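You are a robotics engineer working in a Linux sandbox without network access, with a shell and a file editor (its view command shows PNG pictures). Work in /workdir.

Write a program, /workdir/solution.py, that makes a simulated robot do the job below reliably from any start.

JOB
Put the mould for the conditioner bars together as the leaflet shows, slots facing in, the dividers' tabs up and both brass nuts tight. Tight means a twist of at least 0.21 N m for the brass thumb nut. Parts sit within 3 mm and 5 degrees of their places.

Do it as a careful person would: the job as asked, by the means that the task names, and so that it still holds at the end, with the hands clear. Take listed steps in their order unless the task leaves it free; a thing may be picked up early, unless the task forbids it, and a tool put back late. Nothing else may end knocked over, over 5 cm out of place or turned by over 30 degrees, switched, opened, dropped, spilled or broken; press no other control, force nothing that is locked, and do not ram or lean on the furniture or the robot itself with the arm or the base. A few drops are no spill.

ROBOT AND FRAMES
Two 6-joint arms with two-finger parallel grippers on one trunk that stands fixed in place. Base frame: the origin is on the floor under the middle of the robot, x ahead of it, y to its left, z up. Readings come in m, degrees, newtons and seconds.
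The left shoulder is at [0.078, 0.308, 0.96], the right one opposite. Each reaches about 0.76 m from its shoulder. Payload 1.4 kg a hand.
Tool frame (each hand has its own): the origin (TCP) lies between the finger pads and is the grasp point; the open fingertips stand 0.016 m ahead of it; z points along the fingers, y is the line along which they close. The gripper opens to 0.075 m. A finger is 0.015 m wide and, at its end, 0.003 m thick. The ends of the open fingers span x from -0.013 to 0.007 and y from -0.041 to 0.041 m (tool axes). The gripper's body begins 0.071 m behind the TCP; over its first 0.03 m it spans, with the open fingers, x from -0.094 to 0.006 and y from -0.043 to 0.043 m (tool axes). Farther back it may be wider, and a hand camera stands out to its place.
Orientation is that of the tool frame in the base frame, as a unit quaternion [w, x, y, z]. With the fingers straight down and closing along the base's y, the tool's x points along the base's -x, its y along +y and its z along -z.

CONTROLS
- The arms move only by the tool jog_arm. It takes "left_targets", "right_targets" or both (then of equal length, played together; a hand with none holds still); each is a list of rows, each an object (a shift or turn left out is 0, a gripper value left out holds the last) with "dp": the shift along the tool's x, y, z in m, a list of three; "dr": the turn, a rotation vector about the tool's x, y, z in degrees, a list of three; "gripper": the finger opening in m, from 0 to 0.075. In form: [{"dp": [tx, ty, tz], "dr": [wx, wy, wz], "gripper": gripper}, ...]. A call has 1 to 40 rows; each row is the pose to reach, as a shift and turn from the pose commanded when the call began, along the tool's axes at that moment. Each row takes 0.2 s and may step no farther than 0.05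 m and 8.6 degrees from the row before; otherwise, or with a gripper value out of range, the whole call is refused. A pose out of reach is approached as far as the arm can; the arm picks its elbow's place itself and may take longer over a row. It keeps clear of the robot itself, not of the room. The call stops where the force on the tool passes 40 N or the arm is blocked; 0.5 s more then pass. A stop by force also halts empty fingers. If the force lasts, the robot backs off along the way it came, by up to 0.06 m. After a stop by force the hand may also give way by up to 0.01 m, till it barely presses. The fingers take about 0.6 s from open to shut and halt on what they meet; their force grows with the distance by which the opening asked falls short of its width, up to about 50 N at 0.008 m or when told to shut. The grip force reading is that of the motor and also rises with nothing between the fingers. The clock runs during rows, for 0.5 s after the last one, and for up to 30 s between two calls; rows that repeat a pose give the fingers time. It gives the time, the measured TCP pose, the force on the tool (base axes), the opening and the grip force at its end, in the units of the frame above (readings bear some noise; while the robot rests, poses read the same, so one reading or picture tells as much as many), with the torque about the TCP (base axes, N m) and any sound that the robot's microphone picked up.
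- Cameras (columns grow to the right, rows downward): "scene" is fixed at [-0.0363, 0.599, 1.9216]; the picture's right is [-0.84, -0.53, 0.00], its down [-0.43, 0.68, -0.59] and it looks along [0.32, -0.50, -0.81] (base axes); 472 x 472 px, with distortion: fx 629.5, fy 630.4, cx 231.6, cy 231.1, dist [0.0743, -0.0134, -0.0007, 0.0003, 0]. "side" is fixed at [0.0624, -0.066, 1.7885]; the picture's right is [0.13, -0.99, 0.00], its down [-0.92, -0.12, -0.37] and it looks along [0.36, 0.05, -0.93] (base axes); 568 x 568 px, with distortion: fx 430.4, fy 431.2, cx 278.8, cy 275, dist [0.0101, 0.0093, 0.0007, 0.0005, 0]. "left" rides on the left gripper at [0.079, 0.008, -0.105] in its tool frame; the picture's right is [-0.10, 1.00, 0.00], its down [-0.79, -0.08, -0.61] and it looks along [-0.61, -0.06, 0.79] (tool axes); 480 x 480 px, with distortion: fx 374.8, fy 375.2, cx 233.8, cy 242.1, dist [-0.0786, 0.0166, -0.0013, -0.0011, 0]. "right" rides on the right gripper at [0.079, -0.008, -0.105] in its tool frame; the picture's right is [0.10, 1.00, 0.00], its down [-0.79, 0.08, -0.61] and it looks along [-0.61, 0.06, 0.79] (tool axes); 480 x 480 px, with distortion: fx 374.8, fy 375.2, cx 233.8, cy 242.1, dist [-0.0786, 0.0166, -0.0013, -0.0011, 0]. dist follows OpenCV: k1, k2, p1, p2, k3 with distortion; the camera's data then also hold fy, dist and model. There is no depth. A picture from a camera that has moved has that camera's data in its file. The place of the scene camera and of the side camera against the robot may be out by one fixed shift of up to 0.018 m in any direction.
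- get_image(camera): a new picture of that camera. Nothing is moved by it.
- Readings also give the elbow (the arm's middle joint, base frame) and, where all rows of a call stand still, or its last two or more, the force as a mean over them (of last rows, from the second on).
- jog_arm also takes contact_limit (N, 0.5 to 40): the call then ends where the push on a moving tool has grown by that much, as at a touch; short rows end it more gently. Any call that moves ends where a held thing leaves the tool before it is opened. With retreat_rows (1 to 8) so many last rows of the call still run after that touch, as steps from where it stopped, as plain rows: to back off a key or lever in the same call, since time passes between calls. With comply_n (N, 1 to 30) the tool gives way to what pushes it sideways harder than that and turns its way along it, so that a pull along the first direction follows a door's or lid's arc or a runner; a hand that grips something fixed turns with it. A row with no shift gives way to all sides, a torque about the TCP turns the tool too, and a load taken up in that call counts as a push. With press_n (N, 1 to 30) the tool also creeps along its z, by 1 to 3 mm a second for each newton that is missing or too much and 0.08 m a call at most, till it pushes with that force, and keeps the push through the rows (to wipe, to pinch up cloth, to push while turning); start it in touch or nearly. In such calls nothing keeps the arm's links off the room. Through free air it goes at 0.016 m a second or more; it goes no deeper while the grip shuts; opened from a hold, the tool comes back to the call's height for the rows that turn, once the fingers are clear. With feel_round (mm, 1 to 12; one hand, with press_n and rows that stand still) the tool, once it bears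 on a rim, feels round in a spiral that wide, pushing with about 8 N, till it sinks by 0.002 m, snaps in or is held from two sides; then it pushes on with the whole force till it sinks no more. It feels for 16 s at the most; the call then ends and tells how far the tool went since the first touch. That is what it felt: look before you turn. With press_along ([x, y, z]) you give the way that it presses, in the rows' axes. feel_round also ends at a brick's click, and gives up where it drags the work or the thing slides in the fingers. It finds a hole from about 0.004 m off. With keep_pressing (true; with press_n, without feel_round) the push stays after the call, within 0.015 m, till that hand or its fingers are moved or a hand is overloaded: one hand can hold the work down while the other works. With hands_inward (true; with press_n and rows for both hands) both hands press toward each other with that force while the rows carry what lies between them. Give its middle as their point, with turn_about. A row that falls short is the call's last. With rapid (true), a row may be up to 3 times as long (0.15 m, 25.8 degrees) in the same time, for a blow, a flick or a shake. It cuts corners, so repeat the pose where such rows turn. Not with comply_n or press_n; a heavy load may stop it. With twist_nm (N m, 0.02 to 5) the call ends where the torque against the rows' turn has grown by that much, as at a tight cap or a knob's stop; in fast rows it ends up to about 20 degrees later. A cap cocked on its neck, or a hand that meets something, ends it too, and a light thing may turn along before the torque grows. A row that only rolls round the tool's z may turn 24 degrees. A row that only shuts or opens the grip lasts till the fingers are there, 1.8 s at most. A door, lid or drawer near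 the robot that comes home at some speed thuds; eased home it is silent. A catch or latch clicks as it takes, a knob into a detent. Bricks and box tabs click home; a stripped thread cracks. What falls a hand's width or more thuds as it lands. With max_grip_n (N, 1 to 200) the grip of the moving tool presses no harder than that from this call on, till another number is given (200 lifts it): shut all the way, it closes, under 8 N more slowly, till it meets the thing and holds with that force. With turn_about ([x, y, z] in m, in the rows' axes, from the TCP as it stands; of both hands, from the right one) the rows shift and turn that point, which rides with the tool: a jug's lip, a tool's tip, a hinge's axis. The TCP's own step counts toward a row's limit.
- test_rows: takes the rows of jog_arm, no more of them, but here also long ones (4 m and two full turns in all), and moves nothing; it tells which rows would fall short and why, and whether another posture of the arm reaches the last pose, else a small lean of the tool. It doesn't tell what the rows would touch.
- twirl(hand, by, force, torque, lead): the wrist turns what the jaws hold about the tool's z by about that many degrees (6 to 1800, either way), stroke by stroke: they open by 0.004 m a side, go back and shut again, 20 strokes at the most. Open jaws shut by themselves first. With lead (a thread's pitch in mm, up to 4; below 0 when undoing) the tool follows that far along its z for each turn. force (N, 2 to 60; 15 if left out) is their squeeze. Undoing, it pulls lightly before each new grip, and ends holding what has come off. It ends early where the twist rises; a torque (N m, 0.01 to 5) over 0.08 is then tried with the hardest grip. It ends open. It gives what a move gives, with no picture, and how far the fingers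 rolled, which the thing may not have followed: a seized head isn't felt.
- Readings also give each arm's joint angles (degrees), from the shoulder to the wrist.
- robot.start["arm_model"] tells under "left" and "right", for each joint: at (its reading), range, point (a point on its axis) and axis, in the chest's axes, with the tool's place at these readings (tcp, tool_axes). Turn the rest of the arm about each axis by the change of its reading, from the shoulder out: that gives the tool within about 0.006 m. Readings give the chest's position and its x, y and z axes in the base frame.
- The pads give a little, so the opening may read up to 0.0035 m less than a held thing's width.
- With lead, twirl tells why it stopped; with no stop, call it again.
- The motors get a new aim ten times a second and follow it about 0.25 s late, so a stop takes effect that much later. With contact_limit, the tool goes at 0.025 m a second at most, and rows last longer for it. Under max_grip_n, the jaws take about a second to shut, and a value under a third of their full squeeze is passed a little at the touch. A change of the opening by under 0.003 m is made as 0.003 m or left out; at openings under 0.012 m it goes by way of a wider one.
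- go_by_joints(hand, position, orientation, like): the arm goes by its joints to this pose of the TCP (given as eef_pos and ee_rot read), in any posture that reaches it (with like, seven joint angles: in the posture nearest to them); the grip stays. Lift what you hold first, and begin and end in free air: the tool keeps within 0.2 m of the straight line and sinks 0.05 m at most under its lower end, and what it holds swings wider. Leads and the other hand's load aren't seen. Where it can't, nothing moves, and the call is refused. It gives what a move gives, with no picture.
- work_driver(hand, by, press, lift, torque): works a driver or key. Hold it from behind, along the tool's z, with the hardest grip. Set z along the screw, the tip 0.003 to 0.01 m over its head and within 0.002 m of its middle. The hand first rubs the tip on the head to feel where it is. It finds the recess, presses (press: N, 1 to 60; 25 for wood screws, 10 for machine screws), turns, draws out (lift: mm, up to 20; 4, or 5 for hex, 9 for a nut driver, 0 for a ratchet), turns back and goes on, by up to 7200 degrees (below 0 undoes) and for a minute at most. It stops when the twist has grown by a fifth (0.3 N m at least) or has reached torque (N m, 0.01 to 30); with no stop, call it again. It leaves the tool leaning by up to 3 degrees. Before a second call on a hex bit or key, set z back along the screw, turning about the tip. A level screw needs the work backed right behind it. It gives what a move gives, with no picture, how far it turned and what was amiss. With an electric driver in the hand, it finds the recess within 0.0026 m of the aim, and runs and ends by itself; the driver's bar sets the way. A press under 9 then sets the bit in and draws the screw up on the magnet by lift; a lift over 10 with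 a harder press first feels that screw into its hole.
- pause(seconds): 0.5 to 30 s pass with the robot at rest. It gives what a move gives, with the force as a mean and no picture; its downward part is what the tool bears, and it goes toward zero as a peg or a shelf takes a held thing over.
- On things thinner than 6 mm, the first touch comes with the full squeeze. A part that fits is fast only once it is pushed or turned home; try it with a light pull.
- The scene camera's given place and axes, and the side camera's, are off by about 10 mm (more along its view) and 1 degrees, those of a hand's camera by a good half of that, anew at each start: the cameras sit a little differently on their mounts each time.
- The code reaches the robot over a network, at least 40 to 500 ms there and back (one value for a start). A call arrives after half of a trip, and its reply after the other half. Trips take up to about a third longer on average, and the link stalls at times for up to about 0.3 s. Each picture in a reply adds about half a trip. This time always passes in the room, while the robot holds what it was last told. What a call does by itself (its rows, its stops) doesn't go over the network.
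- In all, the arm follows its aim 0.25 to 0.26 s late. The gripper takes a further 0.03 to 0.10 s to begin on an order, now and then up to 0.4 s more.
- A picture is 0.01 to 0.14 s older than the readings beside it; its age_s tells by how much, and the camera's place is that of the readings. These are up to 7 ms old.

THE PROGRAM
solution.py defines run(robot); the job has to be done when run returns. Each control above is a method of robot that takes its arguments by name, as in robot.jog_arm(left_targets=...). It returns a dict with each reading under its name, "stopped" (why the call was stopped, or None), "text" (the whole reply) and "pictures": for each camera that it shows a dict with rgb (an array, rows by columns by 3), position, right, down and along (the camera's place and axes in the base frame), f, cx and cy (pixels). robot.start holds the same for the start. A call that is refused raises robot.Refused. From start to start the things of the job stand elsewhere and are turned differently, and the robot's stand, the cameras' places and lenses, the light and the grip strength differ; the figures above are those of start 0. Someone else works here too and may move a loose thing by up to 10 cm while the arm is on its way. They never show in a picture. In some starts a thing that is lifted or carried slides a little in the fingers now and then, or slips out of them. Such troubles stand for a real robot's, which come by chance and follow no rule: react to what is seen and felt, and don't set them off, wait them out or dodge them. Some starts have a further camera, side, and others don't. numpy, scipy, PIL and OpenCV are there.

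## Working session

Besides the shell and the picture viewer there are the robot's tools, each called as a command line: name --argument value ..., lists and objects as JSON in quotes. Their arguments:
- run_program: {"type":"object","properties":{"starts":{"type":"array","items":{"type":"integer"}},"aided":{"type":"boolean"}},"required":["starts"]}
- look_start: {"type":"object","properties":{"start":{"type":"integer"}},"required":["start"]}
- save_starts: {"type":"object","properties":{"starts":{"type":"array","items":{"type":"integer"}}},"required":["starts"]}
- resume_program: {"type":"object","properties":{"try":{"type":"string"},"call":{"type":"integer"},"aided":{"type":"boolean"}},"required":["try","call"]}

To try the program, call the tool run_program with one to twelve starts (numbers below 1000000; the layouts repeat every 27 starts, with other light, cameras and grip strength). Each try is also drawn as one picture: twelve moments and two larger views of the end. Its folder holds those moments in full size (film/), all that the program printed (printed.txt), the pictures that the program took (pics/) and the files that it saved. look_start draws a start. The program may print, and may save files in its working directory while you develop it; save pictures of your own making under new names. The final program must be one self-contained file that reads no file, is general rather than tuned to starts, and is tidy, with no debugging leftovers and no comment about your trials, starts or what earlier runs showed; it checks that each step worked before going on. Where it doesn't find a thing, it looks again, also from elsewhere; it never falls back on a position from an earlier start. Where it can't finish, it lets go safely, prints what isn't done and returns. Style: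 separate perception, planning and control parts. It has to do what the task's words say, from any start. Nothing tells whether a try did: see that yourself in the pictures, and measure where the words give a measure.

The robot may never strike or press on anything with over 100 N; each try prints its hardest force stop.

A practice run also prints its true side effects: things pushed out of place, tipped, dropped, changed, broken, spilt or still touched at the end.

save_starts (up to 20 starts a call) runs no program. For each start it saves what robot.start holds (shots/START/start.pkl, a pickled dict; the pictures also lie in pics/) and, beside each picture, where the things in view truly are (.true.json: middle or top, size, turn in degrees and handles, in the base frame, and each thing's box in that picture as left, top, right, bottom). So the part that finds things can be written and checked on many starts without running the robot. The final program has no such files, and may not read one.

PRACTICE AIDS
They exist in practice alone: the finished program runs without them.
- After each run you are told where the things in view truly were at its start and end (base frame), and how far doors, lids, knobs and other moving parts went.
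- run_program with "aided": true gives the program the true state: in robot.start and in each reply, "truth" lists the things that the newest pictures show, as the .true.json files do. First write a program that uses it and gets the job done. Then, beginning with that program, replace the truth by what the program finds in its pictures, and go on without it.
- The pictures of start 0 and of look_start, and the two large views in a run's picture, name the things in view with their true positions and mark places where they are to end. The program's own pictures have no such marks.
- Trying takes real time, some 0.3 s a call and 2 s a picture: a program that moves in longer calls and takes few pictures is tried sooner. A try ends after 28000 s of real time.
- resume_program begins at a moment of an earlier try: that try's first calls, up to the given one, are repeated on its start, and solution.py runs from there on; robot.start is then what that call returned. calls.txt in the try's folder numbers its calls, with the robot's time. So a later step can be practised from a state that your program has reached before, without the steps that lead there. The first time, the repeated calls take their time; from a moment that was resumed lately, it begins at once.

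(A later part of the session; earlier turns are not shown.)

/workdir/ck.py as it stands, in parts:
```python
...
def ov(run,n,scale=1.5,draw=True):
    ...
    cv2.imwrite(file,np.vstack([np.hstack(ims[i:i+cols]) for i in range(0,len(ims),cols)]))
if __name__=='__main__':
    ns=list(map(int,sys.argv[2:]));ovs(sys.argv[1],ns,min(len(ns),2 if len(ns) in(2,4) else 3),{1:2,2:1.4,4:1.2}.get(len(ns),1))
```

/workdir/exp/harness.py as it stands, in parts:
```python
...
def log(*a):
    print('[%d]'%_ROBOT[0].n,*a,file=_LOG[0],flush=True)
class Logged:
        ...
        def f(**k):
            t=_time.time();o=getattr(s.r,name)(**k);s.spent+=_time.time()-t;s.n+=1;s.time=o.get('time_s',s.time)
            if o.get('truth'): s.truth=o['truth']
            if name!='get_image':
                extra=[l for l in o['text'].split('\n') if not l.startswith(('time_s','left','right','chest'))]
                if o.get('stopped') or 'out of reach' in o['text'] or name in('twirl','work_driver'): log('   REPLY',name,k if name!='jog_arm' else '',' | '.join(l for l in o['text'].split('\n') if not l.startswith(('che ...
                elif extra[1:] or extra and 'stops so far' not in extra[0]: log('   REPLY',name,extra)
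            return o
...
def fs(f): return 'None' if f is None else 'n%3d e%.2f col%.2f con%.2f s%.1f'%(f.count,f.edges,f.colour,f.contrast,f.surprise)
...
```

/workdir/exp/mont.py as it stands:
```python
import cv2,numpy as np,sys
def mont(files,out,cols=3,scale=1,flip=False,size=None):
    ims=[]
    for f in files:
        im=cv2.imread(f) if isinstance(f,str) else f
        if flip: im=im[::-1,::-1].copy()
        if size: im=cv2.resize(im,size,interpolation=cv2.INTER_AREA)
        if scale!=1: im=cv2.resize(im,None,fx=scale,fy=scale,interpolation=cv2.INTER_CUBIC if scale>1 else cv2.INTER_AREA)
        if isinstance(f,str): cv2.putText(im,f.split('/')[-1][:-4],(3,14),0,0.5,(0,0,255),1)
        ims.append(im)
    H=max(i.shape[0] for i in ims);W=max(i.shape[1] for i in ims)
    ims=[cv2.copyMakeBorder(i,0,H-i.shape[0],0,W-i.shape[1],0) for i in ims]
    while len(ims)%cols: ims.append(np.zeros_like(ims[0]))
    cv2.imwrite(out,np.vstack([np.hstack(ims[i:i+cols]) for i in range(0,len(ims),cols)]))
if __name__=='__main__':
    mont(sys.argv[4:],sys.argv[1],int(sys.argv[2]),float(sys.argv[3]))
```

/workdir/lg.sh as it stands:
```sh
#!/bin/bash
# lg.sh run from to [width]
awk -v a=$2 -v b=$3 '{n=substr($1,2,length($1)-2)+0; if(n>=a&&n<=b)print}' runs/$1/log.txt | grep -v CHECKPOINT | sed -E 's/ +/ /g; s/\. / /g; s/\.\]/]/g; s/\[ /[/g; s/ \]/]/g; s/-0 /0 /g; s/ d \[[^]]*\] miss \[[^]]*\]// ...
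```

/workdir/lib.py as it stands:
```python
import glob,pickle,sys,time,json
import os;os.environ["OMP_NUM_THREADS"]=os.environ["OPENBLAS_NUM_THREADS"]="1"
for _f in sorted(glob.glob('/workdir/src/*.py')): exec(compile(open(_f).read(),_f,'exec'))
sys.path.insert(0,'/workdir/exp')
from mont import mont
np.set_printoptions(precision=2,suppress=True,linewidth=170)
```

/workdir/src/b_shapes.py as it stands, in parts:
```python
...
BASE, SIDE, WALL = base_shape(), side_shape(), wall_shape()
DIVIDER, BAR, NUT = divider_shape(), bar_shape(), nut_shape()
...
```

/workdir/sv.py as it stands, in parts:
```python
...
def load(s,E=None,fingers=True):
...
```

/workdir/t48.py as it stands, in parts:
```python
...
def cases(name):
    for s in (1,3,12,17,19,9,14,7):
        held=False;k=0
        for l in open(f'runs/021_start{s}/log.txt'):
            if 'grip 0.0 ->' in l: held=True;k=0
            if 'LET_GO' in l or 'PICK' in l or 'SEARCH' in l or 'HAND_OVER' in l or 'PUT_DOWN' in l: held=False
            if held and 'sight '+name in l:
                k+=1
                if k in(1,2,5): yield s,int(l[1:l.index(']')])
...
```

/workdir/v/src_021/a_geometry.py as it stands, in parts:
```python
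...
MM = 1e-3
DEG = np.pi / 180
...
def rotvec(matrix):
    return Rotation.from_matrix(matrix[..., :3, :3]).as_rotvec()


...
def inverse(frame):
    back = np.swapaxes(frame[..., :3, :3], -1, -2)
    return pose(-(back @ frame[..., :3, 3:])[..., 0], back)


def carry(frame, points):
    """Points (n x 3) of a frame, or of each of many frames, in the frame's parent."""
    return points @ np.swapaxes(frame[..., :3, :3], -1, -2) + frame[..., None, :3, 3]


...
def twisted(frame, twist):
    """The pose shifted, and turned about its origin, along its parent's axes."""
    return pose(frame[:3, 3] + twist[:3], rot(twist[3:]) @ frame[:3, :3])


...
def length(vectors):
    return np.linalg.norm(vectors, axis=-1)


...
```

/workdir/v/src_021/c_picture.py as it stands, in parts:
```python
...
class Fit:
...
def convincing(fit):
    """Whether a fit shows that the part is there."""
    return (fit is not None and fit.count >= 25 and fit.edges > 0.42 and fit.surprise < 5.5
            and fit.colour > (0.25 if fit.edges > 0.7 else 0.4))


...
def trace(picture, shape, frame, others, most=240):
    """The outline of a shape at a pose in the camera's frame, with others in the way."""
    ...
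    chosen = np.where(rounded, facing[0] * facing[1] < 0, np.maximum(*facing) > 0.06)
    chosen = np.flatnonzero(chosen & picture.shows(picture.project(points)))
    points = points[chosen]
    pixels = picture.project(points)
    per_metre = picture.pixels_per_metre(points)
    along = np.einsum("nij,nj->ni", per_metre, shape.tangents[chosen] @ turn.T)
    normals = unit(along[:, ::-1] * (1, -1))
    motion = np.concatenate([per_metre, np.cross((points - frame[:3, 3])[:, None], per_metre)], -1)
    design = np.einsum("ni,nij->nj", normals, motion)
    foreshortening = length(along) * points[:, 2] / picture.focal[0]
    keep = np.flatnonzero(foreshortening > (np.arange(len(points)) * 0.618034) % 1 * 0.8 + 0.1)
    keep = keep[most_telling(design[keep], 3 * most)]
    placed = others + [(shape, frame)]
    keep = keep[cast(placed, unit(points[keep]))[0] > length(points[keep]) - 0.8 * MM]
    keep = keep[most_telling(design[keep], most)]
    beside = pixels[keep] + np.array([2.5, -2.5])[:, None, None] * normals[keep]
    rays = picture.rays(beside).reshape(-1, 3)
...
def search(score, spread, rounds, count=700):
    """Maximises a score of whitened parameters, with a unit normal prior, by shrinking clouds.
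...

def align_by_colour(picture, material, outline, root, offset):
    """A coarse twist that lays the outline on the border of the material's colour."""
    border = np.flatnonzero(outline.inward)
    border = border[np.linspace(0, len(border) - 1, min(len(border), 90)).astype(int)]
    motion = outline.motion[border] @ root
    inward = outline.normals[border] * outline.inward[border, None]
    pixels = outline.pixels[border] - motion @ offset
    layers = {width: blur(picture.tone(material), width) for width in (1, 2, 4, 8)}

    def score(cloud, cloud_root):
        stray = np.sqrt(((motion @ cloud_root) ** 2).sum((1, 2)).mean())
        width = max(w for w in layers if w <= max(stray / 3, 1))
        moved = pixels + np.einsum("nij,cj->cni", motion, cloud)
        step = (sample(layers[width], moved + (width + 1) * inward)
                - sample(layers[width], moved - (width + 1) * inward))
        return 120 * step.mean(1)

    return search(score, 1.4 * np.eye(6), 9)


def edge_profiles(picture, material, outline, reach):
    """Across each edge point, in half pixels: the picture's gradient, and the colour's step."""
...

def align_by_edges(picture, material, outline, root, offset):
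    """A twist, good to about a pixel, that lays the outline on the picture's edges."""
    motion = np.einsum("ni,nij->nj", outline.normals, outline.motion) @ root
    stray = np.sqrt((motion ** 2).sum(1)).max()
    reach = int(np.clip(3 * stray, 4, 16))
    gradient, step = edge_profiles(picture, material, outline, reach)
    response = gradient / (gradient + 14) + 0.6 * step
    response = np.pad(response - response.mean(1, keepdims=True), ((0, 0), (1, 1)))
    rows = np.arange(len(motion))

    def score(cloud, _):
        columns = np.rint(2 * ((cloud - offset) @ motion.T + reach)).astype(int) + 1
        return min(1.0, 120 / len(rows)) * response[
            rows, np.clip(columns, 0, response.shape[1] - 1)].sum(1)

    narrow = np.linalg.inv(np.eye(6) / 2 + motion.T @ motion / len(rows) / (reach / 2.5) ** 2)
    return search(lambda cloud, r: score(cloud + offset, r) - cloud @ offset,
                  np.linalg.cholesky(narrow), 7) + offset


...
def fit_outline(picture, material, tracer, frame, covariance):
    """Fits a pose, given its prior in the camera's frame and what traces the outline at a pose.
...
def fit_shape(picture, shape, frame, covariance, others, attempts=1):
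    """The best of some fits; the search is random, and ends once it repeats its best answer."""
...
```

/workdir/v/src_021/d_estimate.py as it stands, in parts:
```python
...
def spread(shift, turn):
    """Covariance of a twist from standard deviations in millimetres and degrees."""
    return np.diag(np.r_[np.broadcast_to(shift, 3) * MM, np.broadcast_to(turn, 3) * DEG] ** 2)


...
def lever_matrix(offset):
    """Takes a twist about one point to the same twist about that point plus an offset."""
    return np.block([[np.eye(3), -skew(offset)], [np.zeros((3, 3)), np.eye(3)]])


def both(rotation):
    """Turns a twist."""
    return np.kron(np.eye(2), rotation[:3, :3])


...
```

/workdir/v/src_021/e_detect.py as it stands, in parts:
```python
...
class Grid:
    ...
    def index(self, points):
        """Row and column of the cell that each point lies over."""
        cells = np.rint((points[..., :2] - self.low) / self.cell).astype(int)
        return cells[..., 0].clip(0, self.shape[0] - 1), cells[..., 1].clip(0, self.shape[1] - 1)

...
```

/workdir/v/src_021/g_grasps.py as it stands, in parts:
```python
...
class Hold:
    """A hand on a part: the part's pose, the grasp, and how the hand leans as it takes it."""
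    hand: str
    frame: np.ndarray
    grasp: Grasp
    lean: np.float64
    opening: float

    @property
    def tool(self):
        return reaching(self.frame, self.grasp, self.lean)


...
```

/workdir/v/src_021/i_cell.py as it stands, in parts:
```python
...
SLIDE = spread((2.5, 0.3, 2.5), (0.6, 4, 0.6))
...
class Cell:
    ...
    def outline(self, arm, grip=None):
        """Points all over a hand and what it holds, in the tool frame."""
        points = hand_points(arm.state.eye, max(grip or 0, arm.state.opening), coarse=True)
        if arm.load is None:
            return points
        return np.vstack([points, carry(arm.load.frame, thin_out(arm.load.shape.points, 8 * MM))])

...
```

```bash
cd /workdir && ./lg.sh 021_start17 196 215 200; python3 ck.py 021_start17 206 208 >/dev/null; cat src/b_shapes.py | sed -n 1,282p
```

```text
[196] follow r [-1.1 1 4] [-0.2 0.2 0.1] F [-2.7, -0.8, 3.1] w 0.0093
[197] follow r [-1.1 1.1 4] [-0.2 0.2 0.1] F [-1.6, -0.7, 3.3] w 0.0093
[197] DESCENDED True [-1.3 1 2] [-0.2 0.2 0.1]
[197] LET_GO t=400 
[198] follow r [-0.2 0.3 0.3] [0 0 0] F [-1.0, -0.1, 0.0] w 0.0093
[199] follow r [0.1 -0.9 -1.8] [-0.3 0.4 -0.4] F [3.7, 2.3, 0.6] w 0.0205
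[200] LOOK_ROUND t=404 [464 -54 792]
[200] sight base True n221 e0.90 col1.00 con0.08 s1.6 shift [1.2 1.5 -0.1] [0.2 0 0.1] est-true [-2.3 -0.1 1] yaw 0.7 tilt 0/0
[200] sight side True n164 e0.90 col0.96 con0.71 s2.4 shift [-0.5 0.2 0.4] [-0.1 -0.3 0.1] est-true [-2 0.6 0.5] yaw 0.7 tilt 0/0
[200] sight side True n236 e0.84 col0.78 con0.69 s1.9 shift [-0.4 -0.1 0.4] [0 -0.1 -0] est-true [-2 0.9 0.2] yaw 0.7 tilt 0/0
[200] sight end wall True n 54 e0.98 col0.99 con0.70 s1.5 shift [-0.9 0.3 1.4] [-0.1 -1.2 0.1] est-true [-3 1 1.5] yaw 0.6 tilt 1/0
[200] TAKE t=404 
[200] PICK t=404 divider right c[0 0 58] tilt 10 lean 0 open 27 at [426 -345 748]
[201] follow r [-1.5 0 -1.1] [0.1 0 -0.3] F [-1.0, -0.3, -1.3] w 0.0273
[202] sight divider True n 85 e0.84 col1.00 con0.82 s1.1 shift [-0.7 0.9 0.7] [-0.2 0.1 0] est-true [-1.3 -1.2 1.2] yaw 0.7 tilt 1/0
[202] settle [0.7 1 2.4] [-0.3 0 0.1] -> [0.7 1 2.4] [-0.3 0 0.1] 0.7
[203] follow r [-0.1 -0.2 -0.3] [-0.1 0.2 -0.2] F [0.4, 0.1, 0.2] w 0.0273
[203] settle [0.1 0.2 0.3] [0.1 -0.2 0.2] -> [0.1 0.2 0.3] [0.1 -0.2 0.2] 0.2
[204] grip 0.0 -> 0.0025 26.0 moved [0 0.4 0.1] [0.1 0 0.1]
[205] follow r [1.8 -1.2 4.4] [0.1 -0.7 -0.3] F [0.3, -0.1, 0.0] w 0.0025
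[206] sight divider True n 60 e0.89 col0.94 con0.67 s2.8 shift [-5.1 1 0.8] [0.8 -8.2 1.2] est-true [-11.1 -0.3 0.1] yaw 1.7 tilt 9/1
[206] LEAVE t=416 
[206] PUSH_HOME t=416 divider right c[0 0 58] tilt 2 lean 0 open 8 at [440 -175 769] seat [-48 0]
[207] follow r [0 0.7 0.3] [0 0 0.3] F [-1.3, -0.1, -0.8] w 0.0025
[208] sight divider True n 64 e0.81 col0.89 con0.61 s1.5 shift [-0.4 0.3 0.1] [-1 -5.5 0.2] est-true [-15.4 2.5 1.9] yaw 1.2 tilt 6/8
[208] sight base True n166 e0.82 col0.86 con0.77 s1.9 shift [1 -0.6 -1.2] [-0.1 0.1 -0.1] est-true [-1.8 -0.1 1] yaw 0.6 tilt 0/0
[208] sight side True n198 e0.77 col0.79 con0.75 s1.8 shift [0 -0.6 0] [0 -0.1 0.2] est-true [-1.5 0 0.4] yaw 0.8 tilt 0/0
[208] sight side True n237 e0.81 col0.70 con0.44 s1.9 shift [0 -0.5 0.3] [0 0 -0] est-true [-1.3 0.1 0.2] yaw 0.7 tilt 0/0
[209] follow r [0.9 1.4 1.9] [0.1 -0.5 0.2] F [-1.6, -0.5, 0.3] w 0.0025
[210] sight base True n200 e0.90 col0.74 con0.24 s1.9 shift [-1.1 -0.7 -1.6] [-0.1 0.3 -0] est-true [-1.9 -0.6 0.9] yaw 0.7 tilt 0/0
[210] sight side True n209 e0.73 col0.93 con0.78 s1.6 shift [0 0 0.6] [0 -0.1 0.1] est-true [-1.5 -0.5 0.4] yaw 0.8 tilt 1/0
[210] sight side True n238 e0.80 col0.71 con0.46 s2.1 shift [-0.2 -0.2 0.6] [0 0 -0] est-true [-1.5 -0.6 0.2] yaw 0.7 tilt 0/0
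[210] sight divider True n 65 e0.80 col0.88 con0.55 s0.9 shift [-0.1 0 -0.7] [0.1 0.6 -0] est-true [-15.3 2.7 2.7] yaw 1.4 tilt 1/12
[211] follow r [-1.1 1 0.2] [-0.1 0.1 0.1] F [-1.3, -0.7, -0.5] w 0.0025
[212] follow r [0.2 0.2 0.1] [0 -0.1 0] F [-2.8, 0.0, -0.6] w 0.0025
[212] settle [-1.6 -2 -0] [-0.3 -0.3 -0.3] -> [-0.4 -0.3 0] [0.7 -0.4 -0.2] 0.8
[213] sight base True n197 e0.91 col0.55 con0.20 s2.0 shift [-0.7 0.9 -0.8] [0 0.1 0.2] est-true [-2.1 0.1 0.9] yaw 0.9 tilt 0/0
[213] sight side True n205 e0.71 col0.94 con0.80 s2.0 shift [0 0.1 0.7] [0 -0.1 0.1] est-true [-1.7 -0.1 0.4] yaw 1.0 tilt 1/0
[213] sight side True n237 e0.84 col0.73 con0.46 s1.9 shift [-0.2 0 0.4] [0 0 0] est-true [-1.8 0.4 0.3] yaw 1.0 tilt 0/0
[213] sight divider True n 65 e0.79 col0.89 con0.60 s0.6 shift [-0.1 0 0.5] [0 0 0] est-true [-15.1 3.7 3] yaw 1.3 tilt 1/12
[214] follow r [-1.4 -0.8 0.1] [-0.3 0.3 -0.1] F [-2.9, -2.4, -1.8] w 0.0025
[215] follow r [0.4 -0.2 -0] [0 -0.1 -0.1] F [-1.3, -0.9, 0.1] w 0.0025
# ======================================================================================
# Models: shapes of the parts and of the gripper (their tables are in millimetres)
# ======================================================================================

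TABLE_Z = 0.740
BOARD_Z = 0.748
BOARD_SIZE = np.array([0.31, 0.27])

FEET, SLAB_TOP = 2.0, 20.0
FLOOR_TOP = SLAB_TOP + 8.0
STUD_X, STUD_TOP = 103.0, 95.0
GROOVE_Y = 36.5
SIDE_HEIGHT = 55.0
SLOT_PITCH, WIDE_SLOT_X = 24.0, 75.5
NARROW_SLOT, WIDE_SLOT, SLOT_DEPTH = 3.6, 10.6, 4.7
BAR_THICK, LIP_DEPTH = 10.0, 9.0
COLLAR_HEIGHT, NUT_HEIGHT = 8.0, 20.0


class Solid:
    """A convex piece of a shape."""

    def __init__(self, corners_mm, material):
        self.corners = np.array(corners_mm, float) * MM
        self.material = material
        self.planes = np.unique(ConvexHull(self.corners).equations.round(7) + 0.0, axis=0)
        self.centre = (self.corners.min(0) + self.corners.max(0)) / 2
        self.radius = length(self.corners - self.centre).max()

    def depth(self, points):
        """Signed distance to the nearest face plane; negative inside."""
        return (points @ self.planes[:, :3].T + self.planes[:, 3]).max(-1)

    def edges(self):
        """Each edge as its two ends and the normals of the faces that meet in it."""
        on_face = abs(self.corners @ self.planes[:, :3].T + self.planes[:, 3]) < 1e-6
        for i, j in itertools.combinations(range(len(self.planes)), 2):
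            shared = self.corners[on_face[:, i] & on_face[:, j]]
            if len(shared) > 1:
                along = shared @ np.cross(self.planes[i, :3], self.planes[j, :3])
                yield (shared[along.argmin()], shared[along.argmax()],
                       self.planes[i, :3], self.planes[j, :3])

    def faces(self):
        """Each face as a fan of triangles."""
        return self.corners[ConvexHull(self.corners).simplices]


class Shape:
    """A union of solids, with points along its edges and on its faces.

    A hole is given as its centre, its radius and the sign of its face's normal along z.
    A short edge still gets the fewest points, near its middle: a plate seen edge-on is
    placed along its width by such edges alone.
    """

    def __init__(self, name, material, solids, holes=(), spacing=2 * MM, fewest=0):
        self.name, self.material, self.solids = name, material, solids
        self.corners = np.vstack([solid.corners for solid in solids])
        self.low, self.high = self.corners.min(0), self.corners.max(0)
        self.centre = (self.low + self.high) / 2
        self.radius = length(self.corners - self.centre).max()
        rows = [row for solid in solids for row in self._edge_points(solid, spacing, fewest)]
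        for centre, radius, sign in holes:
            ring = turns(2, np.arange(0, 360, 20) * DEG)
            rows.append(np.c_[(ring @ X * radius + centre) * MM, ring @ Y,
                              np.tile(sign * Z, (len(ring), 2))])
        self.points, self.tangents, self.normals_a, self.normals_b = np.split(
            np.vstack(rows), 4, axis=1)
        self.skin = self._skin_points(2 * spacing)

    def depth(self, points):
        return np.min([solid.depth(points) for solid in self.solids], axis=0)

    def _edge_points(self, solid, spacing, fewest):
        """Points on a solid's edges, without those where another solid continues it."""
        for start, end, normal_a, normal_b in solid.edges():
            count = int(length(end - start) / spacing + 0.3)
            shares = (np.arange(count) + 0.5) / max(count, 1)
            if count < fewest and abs(unit(end - start)[1]) > 0.9:
                count, shares = fewest, np.linspace(0.3, 0.7, fewest)
            if not count:
                continue
            points = start + np.outer(shares, end - start)
            tangent = unit(end - start)
            angles = (np.arange(24) + 0.37) * 15 * DEG
            ring = 0.2 * MM * (np.outer(np.cos(angles), normal_a)
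                               + np.outer(np.sin(angles), np.cross(tangent, normal_a)))
            around = points[:, None] + ring
            filled = (self.depth(around) < 0).sum(1)
            alike = np.any([other.depth(around) < 0 for other in self.solids
                            if other.material == solid.material], axis=0).sum(1)
            own = (solid.depth(around) < 0).sum(1)
            keep = (filled < 24) & ((alike != 12) | (own == 12))
            yield np.c_[points, np.tile(np.r_[tangent, normal_a, normal_b], (count, 1))][keep]

    def _skin_points(self, spacing):
        """Points spread evenly over the outer faces."""
        triangles = np.vstack([solid.faces() for solid in self.solids])
        spans = triangles[:, 1:] - triangles[:, :1]
        areas = length(np.cross(spans[:, 0], spans[:, 1])) / 2
        count = int(areas.sum() / spacing ** 2) + 1
        chosen = np.searchsorted(np.cumsum(areas), (np.arange(count) + 0.5) / count * areas.sum())
        weights = np.outer(np.arange(count), [0.754877666, 0.569840291]) % 1
        weights = np.where(weights.sum(1, keepdims=True) > 1, 1 - weights, weights)
        points = triangles[chosen, 0] + np.einsum("nk,nkd->nd", weights, spans[chosen])
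        return points[self.depth(points) > -0.01 * MM]


def block(xs, ys, zs):
    return list(itertools.product(xs, ys, zs))


def disc(radius, zs, x=0.0, facets=20):
    angles = np.arange(facets) * 2 * np.pi / facets
    return [(x + radius * np.cos(a), radius * np.sin(a), z) for a in angles for z in zs]


def base_shape():
    """Origin on the table under the middle; x along the studs."""
    top = SLAB_TOP
    solids = [Solid(block((-130, 130), (-62, 62), (FEET, top)), "granite"),
              Solid(block((-5, 5), (-5, 5), (0, FEET)), "dark"),
              Solid(block((-121, 121), (-29, 29), (top, top + 5.3))
                    + block((-121, 121), (-27.6, 27.6), (FLOOR_TOP,)), "white")]
    for s in (-1, 1):
        solids += [
            Solid(block((-129.2, 129.2), (44 * s, 52.7 * s), (top, top + 8))
                  + block((-129.2, 129.2), (45.8 * s, 50.8 * s), (top + 11.2,)), "white"),
            Solid(block((121.2 * s, 129.2 * s), (-44, 44), (top, top + 8))
                  + block((123.4 * s, 127.3 * s), (-44, 44), (top + 11.2,)), "white"),
            Solid(disc(4, (FLOOR_TOP, STUD_TOP), STUD_X * s, 16), "steel")]
    return Shape("base", "granite", solids, spacing=3 * MM)


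def side_shape():
    """Origin under the middle; x along its length; the slots open toward +y."""
    slots = ([(-WIDE_SLOT_X, WIDE_SLOT)] + [(k * SLOT_PITCH, NARROW_SLOT) for k in range(-2, 3)]
             + [(WIDE_SLOT_X, WIDE_SLOT)])
    bounds = [-120] + [x + s * width / 2 for x, width in slots for s in (-1, 1)] + [120]
    root = 7 - SLOT_DEPTH
    solids = [Solid(block((-120, 120), (-7, root), (0, SIDE_HEIGHT)), "brown")]
    for low, high in zip(bounds[::2], bounds[1::2]):
        crown = (low + 1.2 * (low > -120), high - 1.2 * (high < 120))
        solids.append(Solid(block((low, high), (root, 7), (0, SIDE_HEIGHT - 3))
                            + block(crown, (root, 7), (SIDE_HEIGHT,)), "brown"))
    return Shape("side", "brown", solids)


def plate(half_thickness):
    faces = (-half_thickness, half_thickness)
    return block((-33.5, 33.5), faces, (2, 47)) + block((-31.5, 31.5), faces, (0,))


def wall_shape():
    """Origin under the middle; x along its width."""
    return Shape("end wall", "green", [Solid(plate(5), "green")], fewest=8)


def divider_shape():
    """Origin under the middle; x along its width; the tab points toward +z."""
    tab = block((-17, 17), (-1.5, 1.5), (47, 68)) + block((-14, 14), (-1.5, 1.5), (71,))
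    return Shape("divider", "pink", [Solid(plate(1.5), "pink"), Solid(tab, "pink")], fewest=7)


def bar_shape():
    """Origin in the hole at the underside; x along its length; the lips point down."""
    solids = [Solid(block((-52.2, 52.2), (-17, 17), (0, BAR_THICK)), "dark")]
    for s in (-1, 1):
        solids.append(Solid(block((43.9 * s, 52.2 * s), (-17, 17), (-5.5, 0))
                            + block((45.8 * s, 50.2 * s), (-17, 17), (-LIP_DEPTH,)), "dark"))
    return Shape("clamp bar", "dark", solids, [((0, 0, BAR_THICK), 4.7, 1), ((0, 0, 0), 4.7, -1)])


def nut_shape():
    """Origin under the collar; the head lies toward +z."""
    solids = [Solid(disc(14, (COLLAR_HEIGHT, NUT_HEIGHT), facets=24), "brass"),
              Solid(disc(8, (0, COLLAR_HEIGHT)), "brass")]
    return Shape("nut", "brass", solids, [((0, 0, NUT_HEIGHT), 4.1, 1), ((0, 0, 0), 4.1, -1)],
                 spacing=1.6 * MM)


BASE, SIDE, WALL = base_shape(), side_shape(), wall_shape()
DIVIDER, BAR, NUT = divider_shape(), bar_shape(), nut_shape()
HOLDER = Shape("holder", "board", [Solid(block((-30, 30), (2 * s, 7.5 * s), (0, 14)), "board")
                                   for s in (-1, 1)])

# The finger on the tool's +y side, with y counted from its gripping face.
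# Its silhouette in the hand camera runs through these corners.
FINGER_OUTLINE = np.array([(-54.54, 2.32, -41.32), (-6.21, -0.42, 13.88), (6.25, 0.11, 14.48),
                           (8.42, 1.66, 12.23), (8.55, 6.41, -15.27), (7.7, 22.7, -52.0)])
FINGER_TIP = [(6.3, 0, 16.4), (8.4, 1.7, 14.2), (-6.2, 0, 16), (-6.2, 1.7, 14.2),
              (8.5, 6.4, -13.3), (6.3, 0, -13.3), (-31.8, 0.7, -13.3), (-31.8, 3, -13.3)]
FINGER_ROOT = FINGER_TIP[4:] + [(7.4, 25, -55), (7.4, 25, -71), (6.3, 0, -71), (-68, 2, -55),
                                (-68, 2, -71), (-68, 8, -55), (-68, 8, -71)]
FINGERS = [Shape("finger", "dark", [Solid(np.array(piece) * (1, s, 1), "dark")
                                    for piece in (FINGER_TIP, FINGER_ROOT)]) for s in (-1, 1)]
PALM = Shape("palm", "dark", [Solid(block((-94, 8), (-50, 50), (-110, -63)), "dark")],
             spacing=5 * MM)
WRIST = Shape("wrist", "dark", [Solid(block((-82, -6), (-38, 38), (-205, -110)), "dark")],
              spacing=8 * MM)
CAMERA = Shape("camera", "dark", [Solid(block((-13, 13), (-13, 13), (-25, 3)), "dark")],
               spacing=6 * MM)


def hand_pieces(eye, opening):
    """The fingers, palm, wrist and camera with their poses in the tool frame."""
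    return ([(finger, pose(s * opening / 2 * Y)) for finger, s in zip(FINGERS, (-1, 1))]
            + [(PALM, pose()), (WRIST, pose()), (CAMERA, eye)])


# ======================================================================================
# Models: kinematics of an arm
# ======================================================================================

JOINT_LOW = np.array([-120, -88, 32, -88, 2, -118]) * DEG
JOINT_HIGH = np.array([120, 118, 175, 88, 178, 118]) * DEG
UPPER_ARM, FOREARM, WRIST_LINK = 0.264, np.array([0.245, 0, 0.06]), 0.074
TCP_FROM_WRIST = np.array([0.044, 0, 0.1662])
TOOL_AXES = np.array([[0, 0, 1.0], [0, 1, 0], [-1, 0, 0]])
# The weights, in N, of upper arm, forearm, wrist and hand that each joint bears.
LINK_WEIGHTS = np.array([12.0, 10, 5, 7]) * (np.arange(6)[:, None] <= (1, 2, 3, 5))


class Kinematics:
    """One arm; the left one is the mirror image of the right one."""

    def __init__(self, hand):
        self.sign = 1.0 if hand == "right" else -1.0
        self.origin = np.array([0.06, -0.3 * self.sign, 0.96])
        self.limits = np.array([JOINT_LOW, JOINT_HIGH])

    def chain(self, q):
        """The tool's pose, and each joint's axis and a point on it."""
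        s = self.sign
        slew = turns(2, s * q[..., 0])
        upper = slew @ turns(1, q[..., 1])
        fore = upper @ turns(1, q[..., 2] - np.pi / 2)
        link = fore @ turns(1, q[..., 3])
        hand = link @ turns(2, -s * (q[..., 4] - np.pi / 2)) @ turns(0, s * q[..., 5]) @ TOOL_AXES
        shoulder = self.origin + 0.02 * slew[..., 0]
        elbow = shoulder + UPPER_ARM * upper[..., 2]
        pitch = elbow + fore @ FOREARM
        wrist = pitch + WRIST_LINK * link[..., 0]
        axes = [s * slew[..., 2], slew[..., 1], slew[..., 1], slew[..., 1],
                -s * link[..., 2], s * hand[..., 2]]
        points = [self.origin + 0 * shoulder, shoulder, elbow, pitch, wrist, wrist]
        return pose(wrist + hand @ TCP_FROM_WRIST, hand), np.stack(axes, -2), np.stack(points, -2)

    def tool(self, q):
        return self.chain(q)[0]

    def solve(self, tool):
        """Joint angles for a tool pose, or for each of many; the elbow's is 0 out of reach."""
        wrist = tool[..., :3, 3] - tool[..., :3, :3] @ TCP_FROM_WRIST - self.origin
        slew = np.arctan2(wrist[..., 1], wrist[..., 0])
        local = turns(2, -slew) @ tool[..., :3, :3]
        pitch = np.arctan2(-local[..., 2, 2], local[..., 0, 2])
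        swing = np.arcsin(np.clip(local[..., 1, 2], -1, 1))
        x = length(wrist[..., :2]) - 0.02 - WRIST_LINK * np.cos(pitch)
        z = wrist[..., 2] + WRIST_LINK * np.sin(pitch)
        l1, l2, crank = UPPER_ARM, length(FOREARM), np.arctan2(FOREARM[2], FOREARM[0])
        cosine = (x * x + z * z - l1 * l1 - l2 * l2) / (2 * l1 * l2)
        bend = np.arccos(np.clip(cosine, -1, 1))
        shoulder = np.arctan2(x, z) - np.arctan2(l2 * np.sin(bend), l1 + l2 * np.cos(bend))
        elbow = bend + crank
        roll = turns(2, -swing) @ turns(1, -pitch) @ local
        return np.stack([self.sign * slew, shoulder, np.where(cosine < 1, elbow, 0),
                         pitch - shoulder - elbow + np.pi / 2, np.pi / 2 - self.sign * swing,
                         self.sign * np.arctan2(roll[..., 2, 1], roll[..., 1, 1])], -1)

    def gravity_torque(self, q):
        """Rough torque of the links' weight about each joint, in N m."""
        tool, axes, points = self.chain(q)
        centres = np.array([(points[1] + points[2]) / 2, (points[2] + points[3]) / 2, points[4],
                            0.55 * points[4] + 0.45 * tool[:3, 3]])
        levers = LINK_WEIGHTS @ centres - LINK_WEIGHTS.sum(1, keepdims=True) * points
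        return axes[:, 1] * levers[:, 0] - axes[:, 0] * levers[:, 1]

    def room(self, q):
        """Distance to the nearest joint limit; negative outside."""
        return np.minimum(q - self.limits[0], self.limits[1] - q).min(-1)
```

View /workdir/v/a.png

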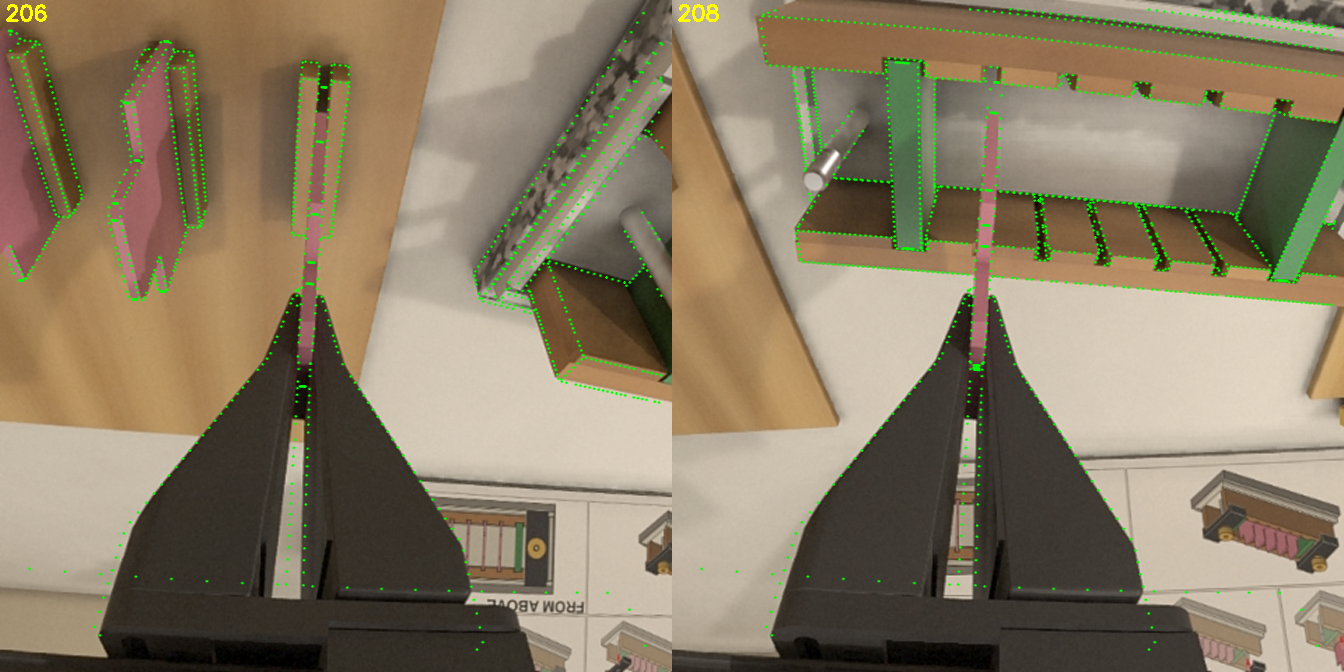

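```bash
cd /workdir && cat lib.py && cat > t49.py <<'EOF'
from ck import *
import re,builtins
P=builtins.print
rng=np.random.default_rng(0)
def cases(name,starts=(1,3,12,17,19,9,14,7),ks=(1,2)):
    for s in starts:
        held=False;k=0
        for l in open(f'runs/021_start{s}/log.txt'):
            if 'grip 0.0 ->' in l: held=True;k=0
            if 'LET_GO' in l or 'PICK' in l or 'SEARCH' in l or 'HAND_OVER' in l or 'PUT_DOWN' in l: held=False
            if held and 'sight '+name in l:
                k+=1
                if k in ks: yield s,int(l[1:l.index(']')])
def setup(s,n,sh):
    im,pic,placed=ov(f'021_start{s}',n,1,False)
    i=min((i for i,p in enumerate(placed) if p[0] is sh),key=lambda i:length(placed[i][1][:3,3]));F=placed[i][1];others=placed[:i]+placed[i+1:]
    T=placed[0][1];C=both(T)@(SLIDE+spread((2,.7,2),(1.5,3,1.5)))@both(T).T
    return pic,F,others,T,C
def strip(pic,sh,F,others,z=3):
    o=trace(pic,sh,F,others);c=np.median(o.pixels,0)
    im=(255*(pic.rgb[...,::-1]/255)**.75).astype('u1');im=cv2.resize(im,None,fx=z,fy=z,interpolation=cv2.INTER_CUBIC)
    for u,nm in zip(o.pixels,o.normals):
        cv2.circle(im,tuple(np.rint(((u+.5)*z-.5)*16).astype(int)),13,(0,255,0),-1,cv2.LINE_AA,4)
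    x=int(c[0]*z);return im[30*z:330*z,max(x-20*z,0):x+20*z]
if __name__=='__main__':
  sh=DIVIDER if sys.argv[1]=='d' else WALL
  ims=[]
  for s,n in cases(sh.name,ks=(1,)):
    pic,F,others,T,C=setup(s,n,sh)
    fs_=[fit_shape(pic,sh,twisted(F,np.linalg.cholesky(C)@rng.standard_normal(6)*(k>0)),C,others,3) for k in range(6)]
    fs_=[f for f in fs_ if f];best=max(fs_,key=lambda f:f.edges+f.colour+f.contrast)
    o=np.array([np.r_[(inverse(best.frame)@f.frame)[[0,2],3]/MM,rotvec(inverse(best.frame)@f.frame)[1]/DEG,f.edges,f.colour,f.contrast] for f in fs_ if convincing(f)])
    rel=inverse(T)@best.frame
    P(s,n,'rel',(rel[:3,3]/MM).round(1),'ok',len(o),'/',(abs(o[:,:3]).max(1)<1.2).sum(),fs(best),' bad:',[list(r.round(2)) for r in o if abs(r[:3]).max()>1.2][:2])
    im=strip(pic,sh,best.frame,others);cv2.putText(im,f'{s}/{n}',(2,15),0,.5,(0,255,255),1);ims.append(im)
  cv2.imwrite('v/a.png',np.hstack(ims[:14]))
EOF
time python3 t49.py d 2>&1 | sed 's/np.float64//g' | cut -c1-220
```

```text
import glob,pickle,sys,time,json
import os;os.environ["OMP_NUM_THREADS"]=os.environ["OPENBLAS_NUM_THREADS"]="1"
for _f in sorted(glob.glob('/workdir/src/*.py')): exec(compile(open(_f).read(),_f,'exec'))
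sys.path.insert(0,'/workdir/exp')
from mont import mont
np.set_printoptions(precision=2,suppress=True,linewidth=170)
1 189 rel [ 8.9  1.9 60.8] ok 6 / 1 n 98 e0.81 col0.95 con0.68 s2.8  bad: [[(7.9), (6.78), (17.61), (0.56), (0.89), (0.58)], [(1.03), (7.49), (8.5), (0.63), (0.92), (0.67)]]
1 344 rel [-22.   32.8  15.8] ok 6 / 6 n154 e0.77 col1.00 con0.93 s3.2  bad: []
1 356 rel [ 9.2  1.9 54.4] ok 6 / 3 n 98 e0.71 col0.94 con0.79 s2.4  bad: [[(0.08), (-6.78), (-7.93), (0.76), (0.94), (0.72)], [(0.08), (-6.79), (-7.93), (0.75), (0.91), (0.73)]]
3 372 rel [14.9  1.4 60.1] ok 6 / 6 n100 e0.87 col0.90 con0.70 s2.2  bad: []
3 392 rel [14.3  1.5 59.2] ok 6 / 3 n 98 e0.80 col0.89 con0.67 s2.3  bad: [[(0.44), (0.39), (-1.76), (0.64), (0.88), (0.69)], [(-2.01), (4.93), (-23.36), (0.49), (0.92), (0.51)]]
3 413 rel [14.7  1.2 61. ] ok 6 / 4 n 98 e0.82 col0.89 con0.71 s2.4  bad: [[(2.79), (-1.81), (-5.72), (0.55), (0.92), (0.71)], [(-0.09), (2.59), (-3.83), (0.62), (0.89), (0.71)]]
3 437 rel [20.1  1.6 60.7] ok 5 / 2 n 99 e0.79 col0.91 con0.72 s0.4  bad: [[(0.55), (0.52), (-2.21), (0.64), (0.92), (0.72)], [(1.5), (-0.37), (-3.0), (0.6), (0.92), (0.71)]]
3 461 rel [26.4  1.3 58.1] ok 6 / 4 n104 e0.84 col0.90 con0.74 s1.9  bad: [[(0.02), (2.57), (-4.13), (0.7), (0.89), (0.74)], [(0.45), (1.48), (-3.31), (0.7), (0.92), (0.71)]]
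12 327 rel [10.8  1.8 60.8] ok 6 / 5 n 96 e0.85 col0.94 con0.70 s2.0  bad: [[(-2.08), (3.32), (21.07), (0.64), (0.98), (0.66)]]
12 479 rel [19.4  1.2 57.6] ok 6 / 5 n104 e0.80 col0.93 con0.75 s1.7  bad: [[(-0.29), (4.63), (9.01), (0.6), (0.95), (0.67)]]
17 206 rel [ 6.4  2.6 58. ] ok 6 / 1 n106 e0.58 col0.98 con0.64 s3.6  bad: [[(-14.14), (0.25), (12.1), (0.74), (0.84), (0.52)], [(-0.75), (3.34), (5.15), (0.61), (0.96), (0.56)]]
17 346 rel [-21.2  33.   15.1] ok 6 / 6 n155 e0.83 col1.00 con0.91 s3.2  bad: []
17 358 rel [ 8.8  1.6 60.7] ok 6 / 3 n 98 e0.77 col0.84 con0.71 s1.0  bad: [[(-0.15), (3.91), (-5.93), (0.68), (0.84), (0.69)], [(-0.03), (3.01), (-4.77), (0.68), (0.86), (0.71)]]
17 502 rel [20.2 33.1 14.2] ok 6 / 6 n148 e0.69 col1.00 con0.93 s1.7  bad: []
17 512 rel [15.9  1.9 60.2] ok 6 / 1 n102 e0.52 col0.99 con0.76 s3.6  bad: [[(-0.26), (1.99), (-0.54), (0.51), (0.97), (0.73)], [(-2.69), (4.59), (10.65), (0.64), (0.91), (0.73)]]
19 201 rel [13.8  1.6 61.4] ok 6 / 6 n 93 e0.84 col0.94 con0.77 s1.8  bad: []
19 221 rel [15.4  1.2 60.5] ok 6 / 6 n 95 e0.85 col0.92 con0.77 s0.1  bad: []
19 242 rel [15.2  1.5 61.1] ok 6 / 6 n 94 e0.82 col0.93 con0.77 s2.0  bad: []
19 265 rel [18.1  1.4 61.6] ok 5 / 5 n 96 e0.79 col0.93 con0.73 s0.1  bad: []
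19 288 rel [26.6  1.5 56.1] ok 6 / 6 n100 e0.86 col0.94 con0.74 s1.7  bad: []
real	0m23.028s
user	0m22.472s
sys	0m0.404s
```

```bash
cd /workdir && sed -n 1,30p src/a_geometry.py && cat > t50.py <<'EOF'
from t49 import *
from scipy.ndimage import maximum_filter1d,gaussian_filter1d
MODE=sys.argv[2]
def align_by_edges(picture, material, outline, root, offset):
    motion = np.einsum("ni,nij->nj", outline.normals, outline.motion) @ root
    reach = int(np.clip(3 * length(motion).max(), 4, 32))
    gradient, step = edge_profiles(picture, material, outline, reach)
    response = gradient / (gradient + 14) + 0.6 * step
    response = np.pad(response - response.mean(1, keepdims=True), ((0, 0), (1, 1)))
    widths=(1,3,5,9)
    layers=np.array([gaussian_filter1d(maximum_filter1d(response,w,1),w/3,1) for w in widths]);layers[0]=response
    rows = np.arange(len(motion))
    def score(cloud, r):
        level=np.searchsorted((1,2,4),length(motion@r))*('m' in MODE)
        columns = np.rint(2 * ((cloud - offset) @ motion.T + reach)).astype(int) + 1
        return min(1.0, 120 / len(rows)) * layers[level,rows, np.clip(columns, 0, response.shape[1] - 1)].sum(1)
    narrow = np.linalg.inv(np.eye(6) / 2 + motion.T @ motion / len(rows) / (reach / 2.5) ** 2)
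    return search(lambda cloud, r: score(cloud + offset, r) - cloud @ offset,
                  np.linalg.cholesky(narrow), 10,2000 if 'b' in MODE else 700) + offset
import lib
g=fit_outline.__globals__
if 'e' in MODE: g['align_by_edges']=align_by_edges
if 'n' in MODE: g['align_by_colour']=lambda p,m,o,r,off:off
sh=DIVIDER if sys.argv[1]=='d' else WALL
import os
ref=pickle.load(open('v/ref%s.pkl'%sys.argv[1],'rb')) if os.path.exists('v/ref%s.pkl'%sys.argv[1]) else {}
tot=[];t0=time.time()
for s,n in cases(sh.name,ks=(1,2)):
    pic,F,others,T,C=setup(s,n,sh)
    if abs((inverse(T)@F)[1,3])>.01: continue
    R=ref.get((s,n));F=R.frame if R else F
    contact=carry(F,np.array([[0,0,.058 if sh is DIVIDER else .04]]))[0];L=lever_matrix(F[:3,3]-contact);C2=L@C@L.T
    rng=np.random.default_rng(n)
    fs_=[fit_shape(pic,sh,twisted(F,np.linalg.cholesky(C2)@rng.standard_normal(6)*(k>0)*.8),C2,others,3) for k in range(6)]
    fs_=[f for f in fs_ if f];best=max(fs_+[R]*bool(R),key=lambda f:f.edges+f.colour+f.contrast);ref[s,n]=best
    o=np.array([np.r_[(inverse(best.frame)@f.frame)[[0,2],3]/MM,rotvec(inverse(best.frame)@f.frame)[1]/DEG,f.edges,f.colour,f.contrast] for f in fs_ if convincing(f)]).reshape(-1,6)
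    tot.append((len(o),(abs(o[:,:3]).max(1)<1.2).sum()))
    P(s,n,'%d/%d e%.2f'%(tot[-1][1],len(o),best.edges),end=' | ')
P('\n',MODE,np.sum(tot,0),6*len(tot),'%.0f s'%(time.time()-t0))
pickle.dump({k:Fit(v.frame,v.information,v.count,v.edges,v.contrast,v.surprise,v.colour).__dict__ for k,v in ref.items()},open('v/ref%s.tmp'%sys.argv[1],'wb'))
os.rename('v/ref%s.tmp'%sys.argv[1],'v/ref%s.pkl'%sys.argv[1])
EOF
sed -i "s/^tot=\[\]/ref={k:Fit(**v) for k,v in ref.items()};tot=[]/" t50.py
rm -f v/refd.pkl; python3 t50.py d enmb | tail -1;python3 t50.py d enmb | tail -1; (python3 t50.py d x | tail -1; python3 t50.py d n| tail -1; python3 t50.py d en| tail -1) & (python3 t50.py d enm| tail -2; python3 t50.py d em| tail -1); wait
```

```text
"""Assembles the mould for the conditioner bars as its leaflet shows.

The file has four parts:
  models      the shapes of the parts and of the gripper, and the arm's kinematics;
  perception  fits those shapes to the hand cameras' pictures and keeps one joint
              estimate of the parts' poses and of the errors of arms and cameras;
  planning    picks a place for the base, grasps, regrasps and collision-free paths;
  control     moves the soft arms, and carries out and checks the leaflet's steps.
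Lengths are in metres and angles in radians unless a name or comment says otherwise.
A pose is a 4 x 4 matrix.
"""
import itertools
from collections import Counter
from dataclasses import dataclass, replace
from functools import partial

import cv2
import numpy as np
from scipy.spatial import ConvexHull
from scipy.spatial.transform import Rotation

MM = 1e-3
DEG = np.pi / 180
X, Y, Z = np.eye(3)
HANDS = ("left", "right")
RANDOM = np.random.default_rng(0)


# ======================================================================================
# Models: geometry
 enmb [204 168] 204 25 s
 enmb [204 181] 204 25 s
1 189 6/6 e0.83 | 1 191 5/6 e0.78 | 1 356 6/6 e0.82 | 1 358 6/6 e0.77 | 3 372 5/6 e0.86 | 3 374 6/6 e0.87 | 3 392 6/6 e0.79 | 3 394 6/6 e0.86 | 3 413 6/6 e0.82 | 3 415 5/6 e0.82 | 3 437 6/6 e0.79 | 3 439 6/6 e0.85 | 3 461 6/6 e0.85 | 3 463 6/6 e0.87 | 12 327 6/6 e0.85 | 12 329 5/6 e0.86 | 12 479 5/6 e0.81 | 12 481 5/6 e0.85 | 17 206 6/6 e0.87 | 17 208 3/6 e0.73 | 17 358 6/6 e0.78 | 17 360 2/6 e0.82 | 17 512 4/6 e0.71 | 17 514 5/6 e0.83 | 19 201 6/6 e0.85 | 19 203 4/6 e0.87 | 19 221 6/6 e0.85 | 19 223 5/6 e0.86 | 19 242 6/6 e0.83 | 19 244 6/6 e0.81 | 19 265 5/6 e0.79 | 19 267 6/6 e0.83 | 19 288 6/6 e0.87 | 19 290 4/6 e0.84 | 
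 enm [204 182] 204 17 s
 x [204 171] 204 30 s
 n [204 172] 204 15 s
 em [204 184] 204 32 s
 en [204 181] 204 17 s
```

```bash
cd /workdir && sed -i "s/^    P(s,n,'%d\/%d e%.2f'.*/    bad=[r.round(2).tolist() for r in o if abs(r[:3]).max()>1.2]\n    if bad: P(s,n,fs(best),bad)/" t50.py && python3 t50.py d enm; python3 t50.py d enmb
```

```text
1 191 n 96 e0.76 col0.98 con0.62 s1.2 [[10.25, -0.09, -7.48, 0.59, 0.85, 0.4]]
3 372 n100 e0.86 col0.91 con0.70 s2.6 [[-4.46, 5.52, 4.45, 0.61, 0.85, 0.67]]
3 374 n100 e0.87 col0.91 con0.69 s1.9 [[2.87, 2.68, -3.89, 0.7, 0.91, 0.59]]
3 415 n 98 e0.82 col0.92 con0.59 s0.1 [[-12.8, 2.02, 8.9, 0.7, 0.8, 0.41]]
12 329 n 95 e0.86 col0.95 con0.65 s2.9 [[2.48, -1.34, -2.79, 0.78, 0.93, 0.46]]
12 479 n104 e0.81 col0.96 con0.71 s1.9 [[19.19, 7.06, -11.4, 0.66, 0.84, 0.53]]
12 481 n103 e0.85 col0.94 con0.64 s2.2 [[2.69, -5.72, 1.94, 0.45, 0.91, 0.38]]
17 208 n 92 e0.74 col1.00 con0.67 s2.7 [[17.03, 7.63, -14.3, 0.74, 0.97, 0.58], [4.44, 5.08, -1.27, 0.66, 1.0, 0.54], [2.21, 6.49, -2.02, 0.73, 0.99, 0.67], [16.98, 7.69, -14.27, 0.74, 0.99, 0.58]]
17 360 n 99 e0.82 col0.94 con0.60 s1.9 [[-2.03, 4.35, 1.6, 0.78, 0.9, 0.65], [-1.96, 7.74, -3.75, 0.75, 0.88, 0.65], [2.0, -4.07, -2.55, 0.7, 0.96, 0.57]]
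17 512 n106 e0.71 col0.93 con0.70 s0.8 [[-16.64, 5.84, 7.44, 0.67, 0.8, 0.58]]
17 514 n106 e0.82 col0.94 con0.62 s0.9 [[-3.34, 2.26, 4.88, 0.69, 0.9, 0.58]]
19 203 n 93 e0.87 col0.94 con0.75 s1.7 [[4.28, -2.8, -1.96, 0.81, 0.92, 0.63]]
19 223 n 94 e0.87 col0.92 con0.71 s3.3 [[-8.81, 4.21, 4.91, 0.75, 0.82, 0.58], [-8.91, 4.05, 5.12, 0.75, 0.86, 0.57]]
19 265 n 96 e0.79 col0.95 con0.73 s0.0 [[1.06, -0.21, -2.64, 0.59, 0.91, 0.77]]
19 290 n100 e0.84 col0.88 con0.42 s1.8 [[1.13, -0.21, -2.04, 0.76, 0.86, 0.42], [-9.57, -0.7, 6.88, 0.72, 0.84, 0.45]]

 enm [204 182] 204 17 s
1 191 n 96 e0.76 col0.98 con0.62 s1.2 [[10.24, -0.11, -7.49, 0.59, 0.84, 0.4]]
3 372 n100 e0.86 col0.91 con0.70 s2.6 [[-2.43, 3.5, 1.81, 0.7, 0.89, 0.68]]
3 415 n 98 e0.82 col0.92 con0.59 s0.1 [[-12.8, 2.03, 8.9, 0.7, 0.8, 0.41]]
12 479 n104 e0.80 col0.97 con0.71 s1.9 [[19.22, 7.07, -11.4, 0.68, 0.85, 0.54]]
12 481 n103 e0.85 col0.94 con0.63 s1.3 [[2.73, -5.65, 1.97, 0.44, 0.91, 0.38]]
17 208 n 92 e0.74 col1.00 con0.67 s2.7 [[21.99, 0.86, -16.41, 0.71, 1.0, 0.49], [4.48, 5.07, -1.31, 0.66, 0.99, 0.54], [-6.59, -1.09, 8.06, 0.66, 0.98, 0.63], [2.23, 6.49, -2.03, 0.72, 0.99, 0.68]]
17 360 n 99 e0.82 col0.94 con0.60 s1.9 [[-2.03, 4.35, 1.6, 0.78, 0.92, 0.65], [-2.03, 4.36, 1.6, 0.78, 0.9, 0.65], [-1.96, 7.74, -3.75, 0.75, 0.87, 0.65], [2.0, -4.04, -2.58, 0.7, 0.96, 0.57], [-2.05, 4.33, 1.68, 0.81, 0.88, 0.66]]
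17 512 n106 e0.71 col0.93 con0.70 s0.8 [[-7.57, 2.9, 1.75, 0.67, 0.88, 0.61], [-16.64, 5.84, 7.44, 0.67, 0.82, 0.58]]
17 514 n106 e0.82 col0.94 con0.62 s0.9 [[-3.34, 2.26, 4.88, 0.69, 0.93, 0.58]]
19 203 n 93 e0.87 col0.94 con0.75 s1.7 [[-6.06, 2.45, 3.67, 0.79, 0.87, 0.59], [4.27, -2.79, -1.97, 0.81, 0.93, 0.63]]
19 223 n 95 e0.86 col0.93 con0.71 s0.1 [[-11.71, -2.55, 13.29, 0.74, 0.84, 0.45]]
19 265 n 96 e0.79 col0.95 con0.73 s0.0 [[1.06, -0.22, -2.64, 0.59, 0.91, 0.77]]
19 290 n100 e0.85 col0.89 con0.42 s2.1 [[1.14, -0.32, -1.9, 0.75, 0.87, 0.41], [-9.63, -0.58, 6.8, 0.72, 0.84, 0.45]]

 enmb [204 181] 204 22 s
```

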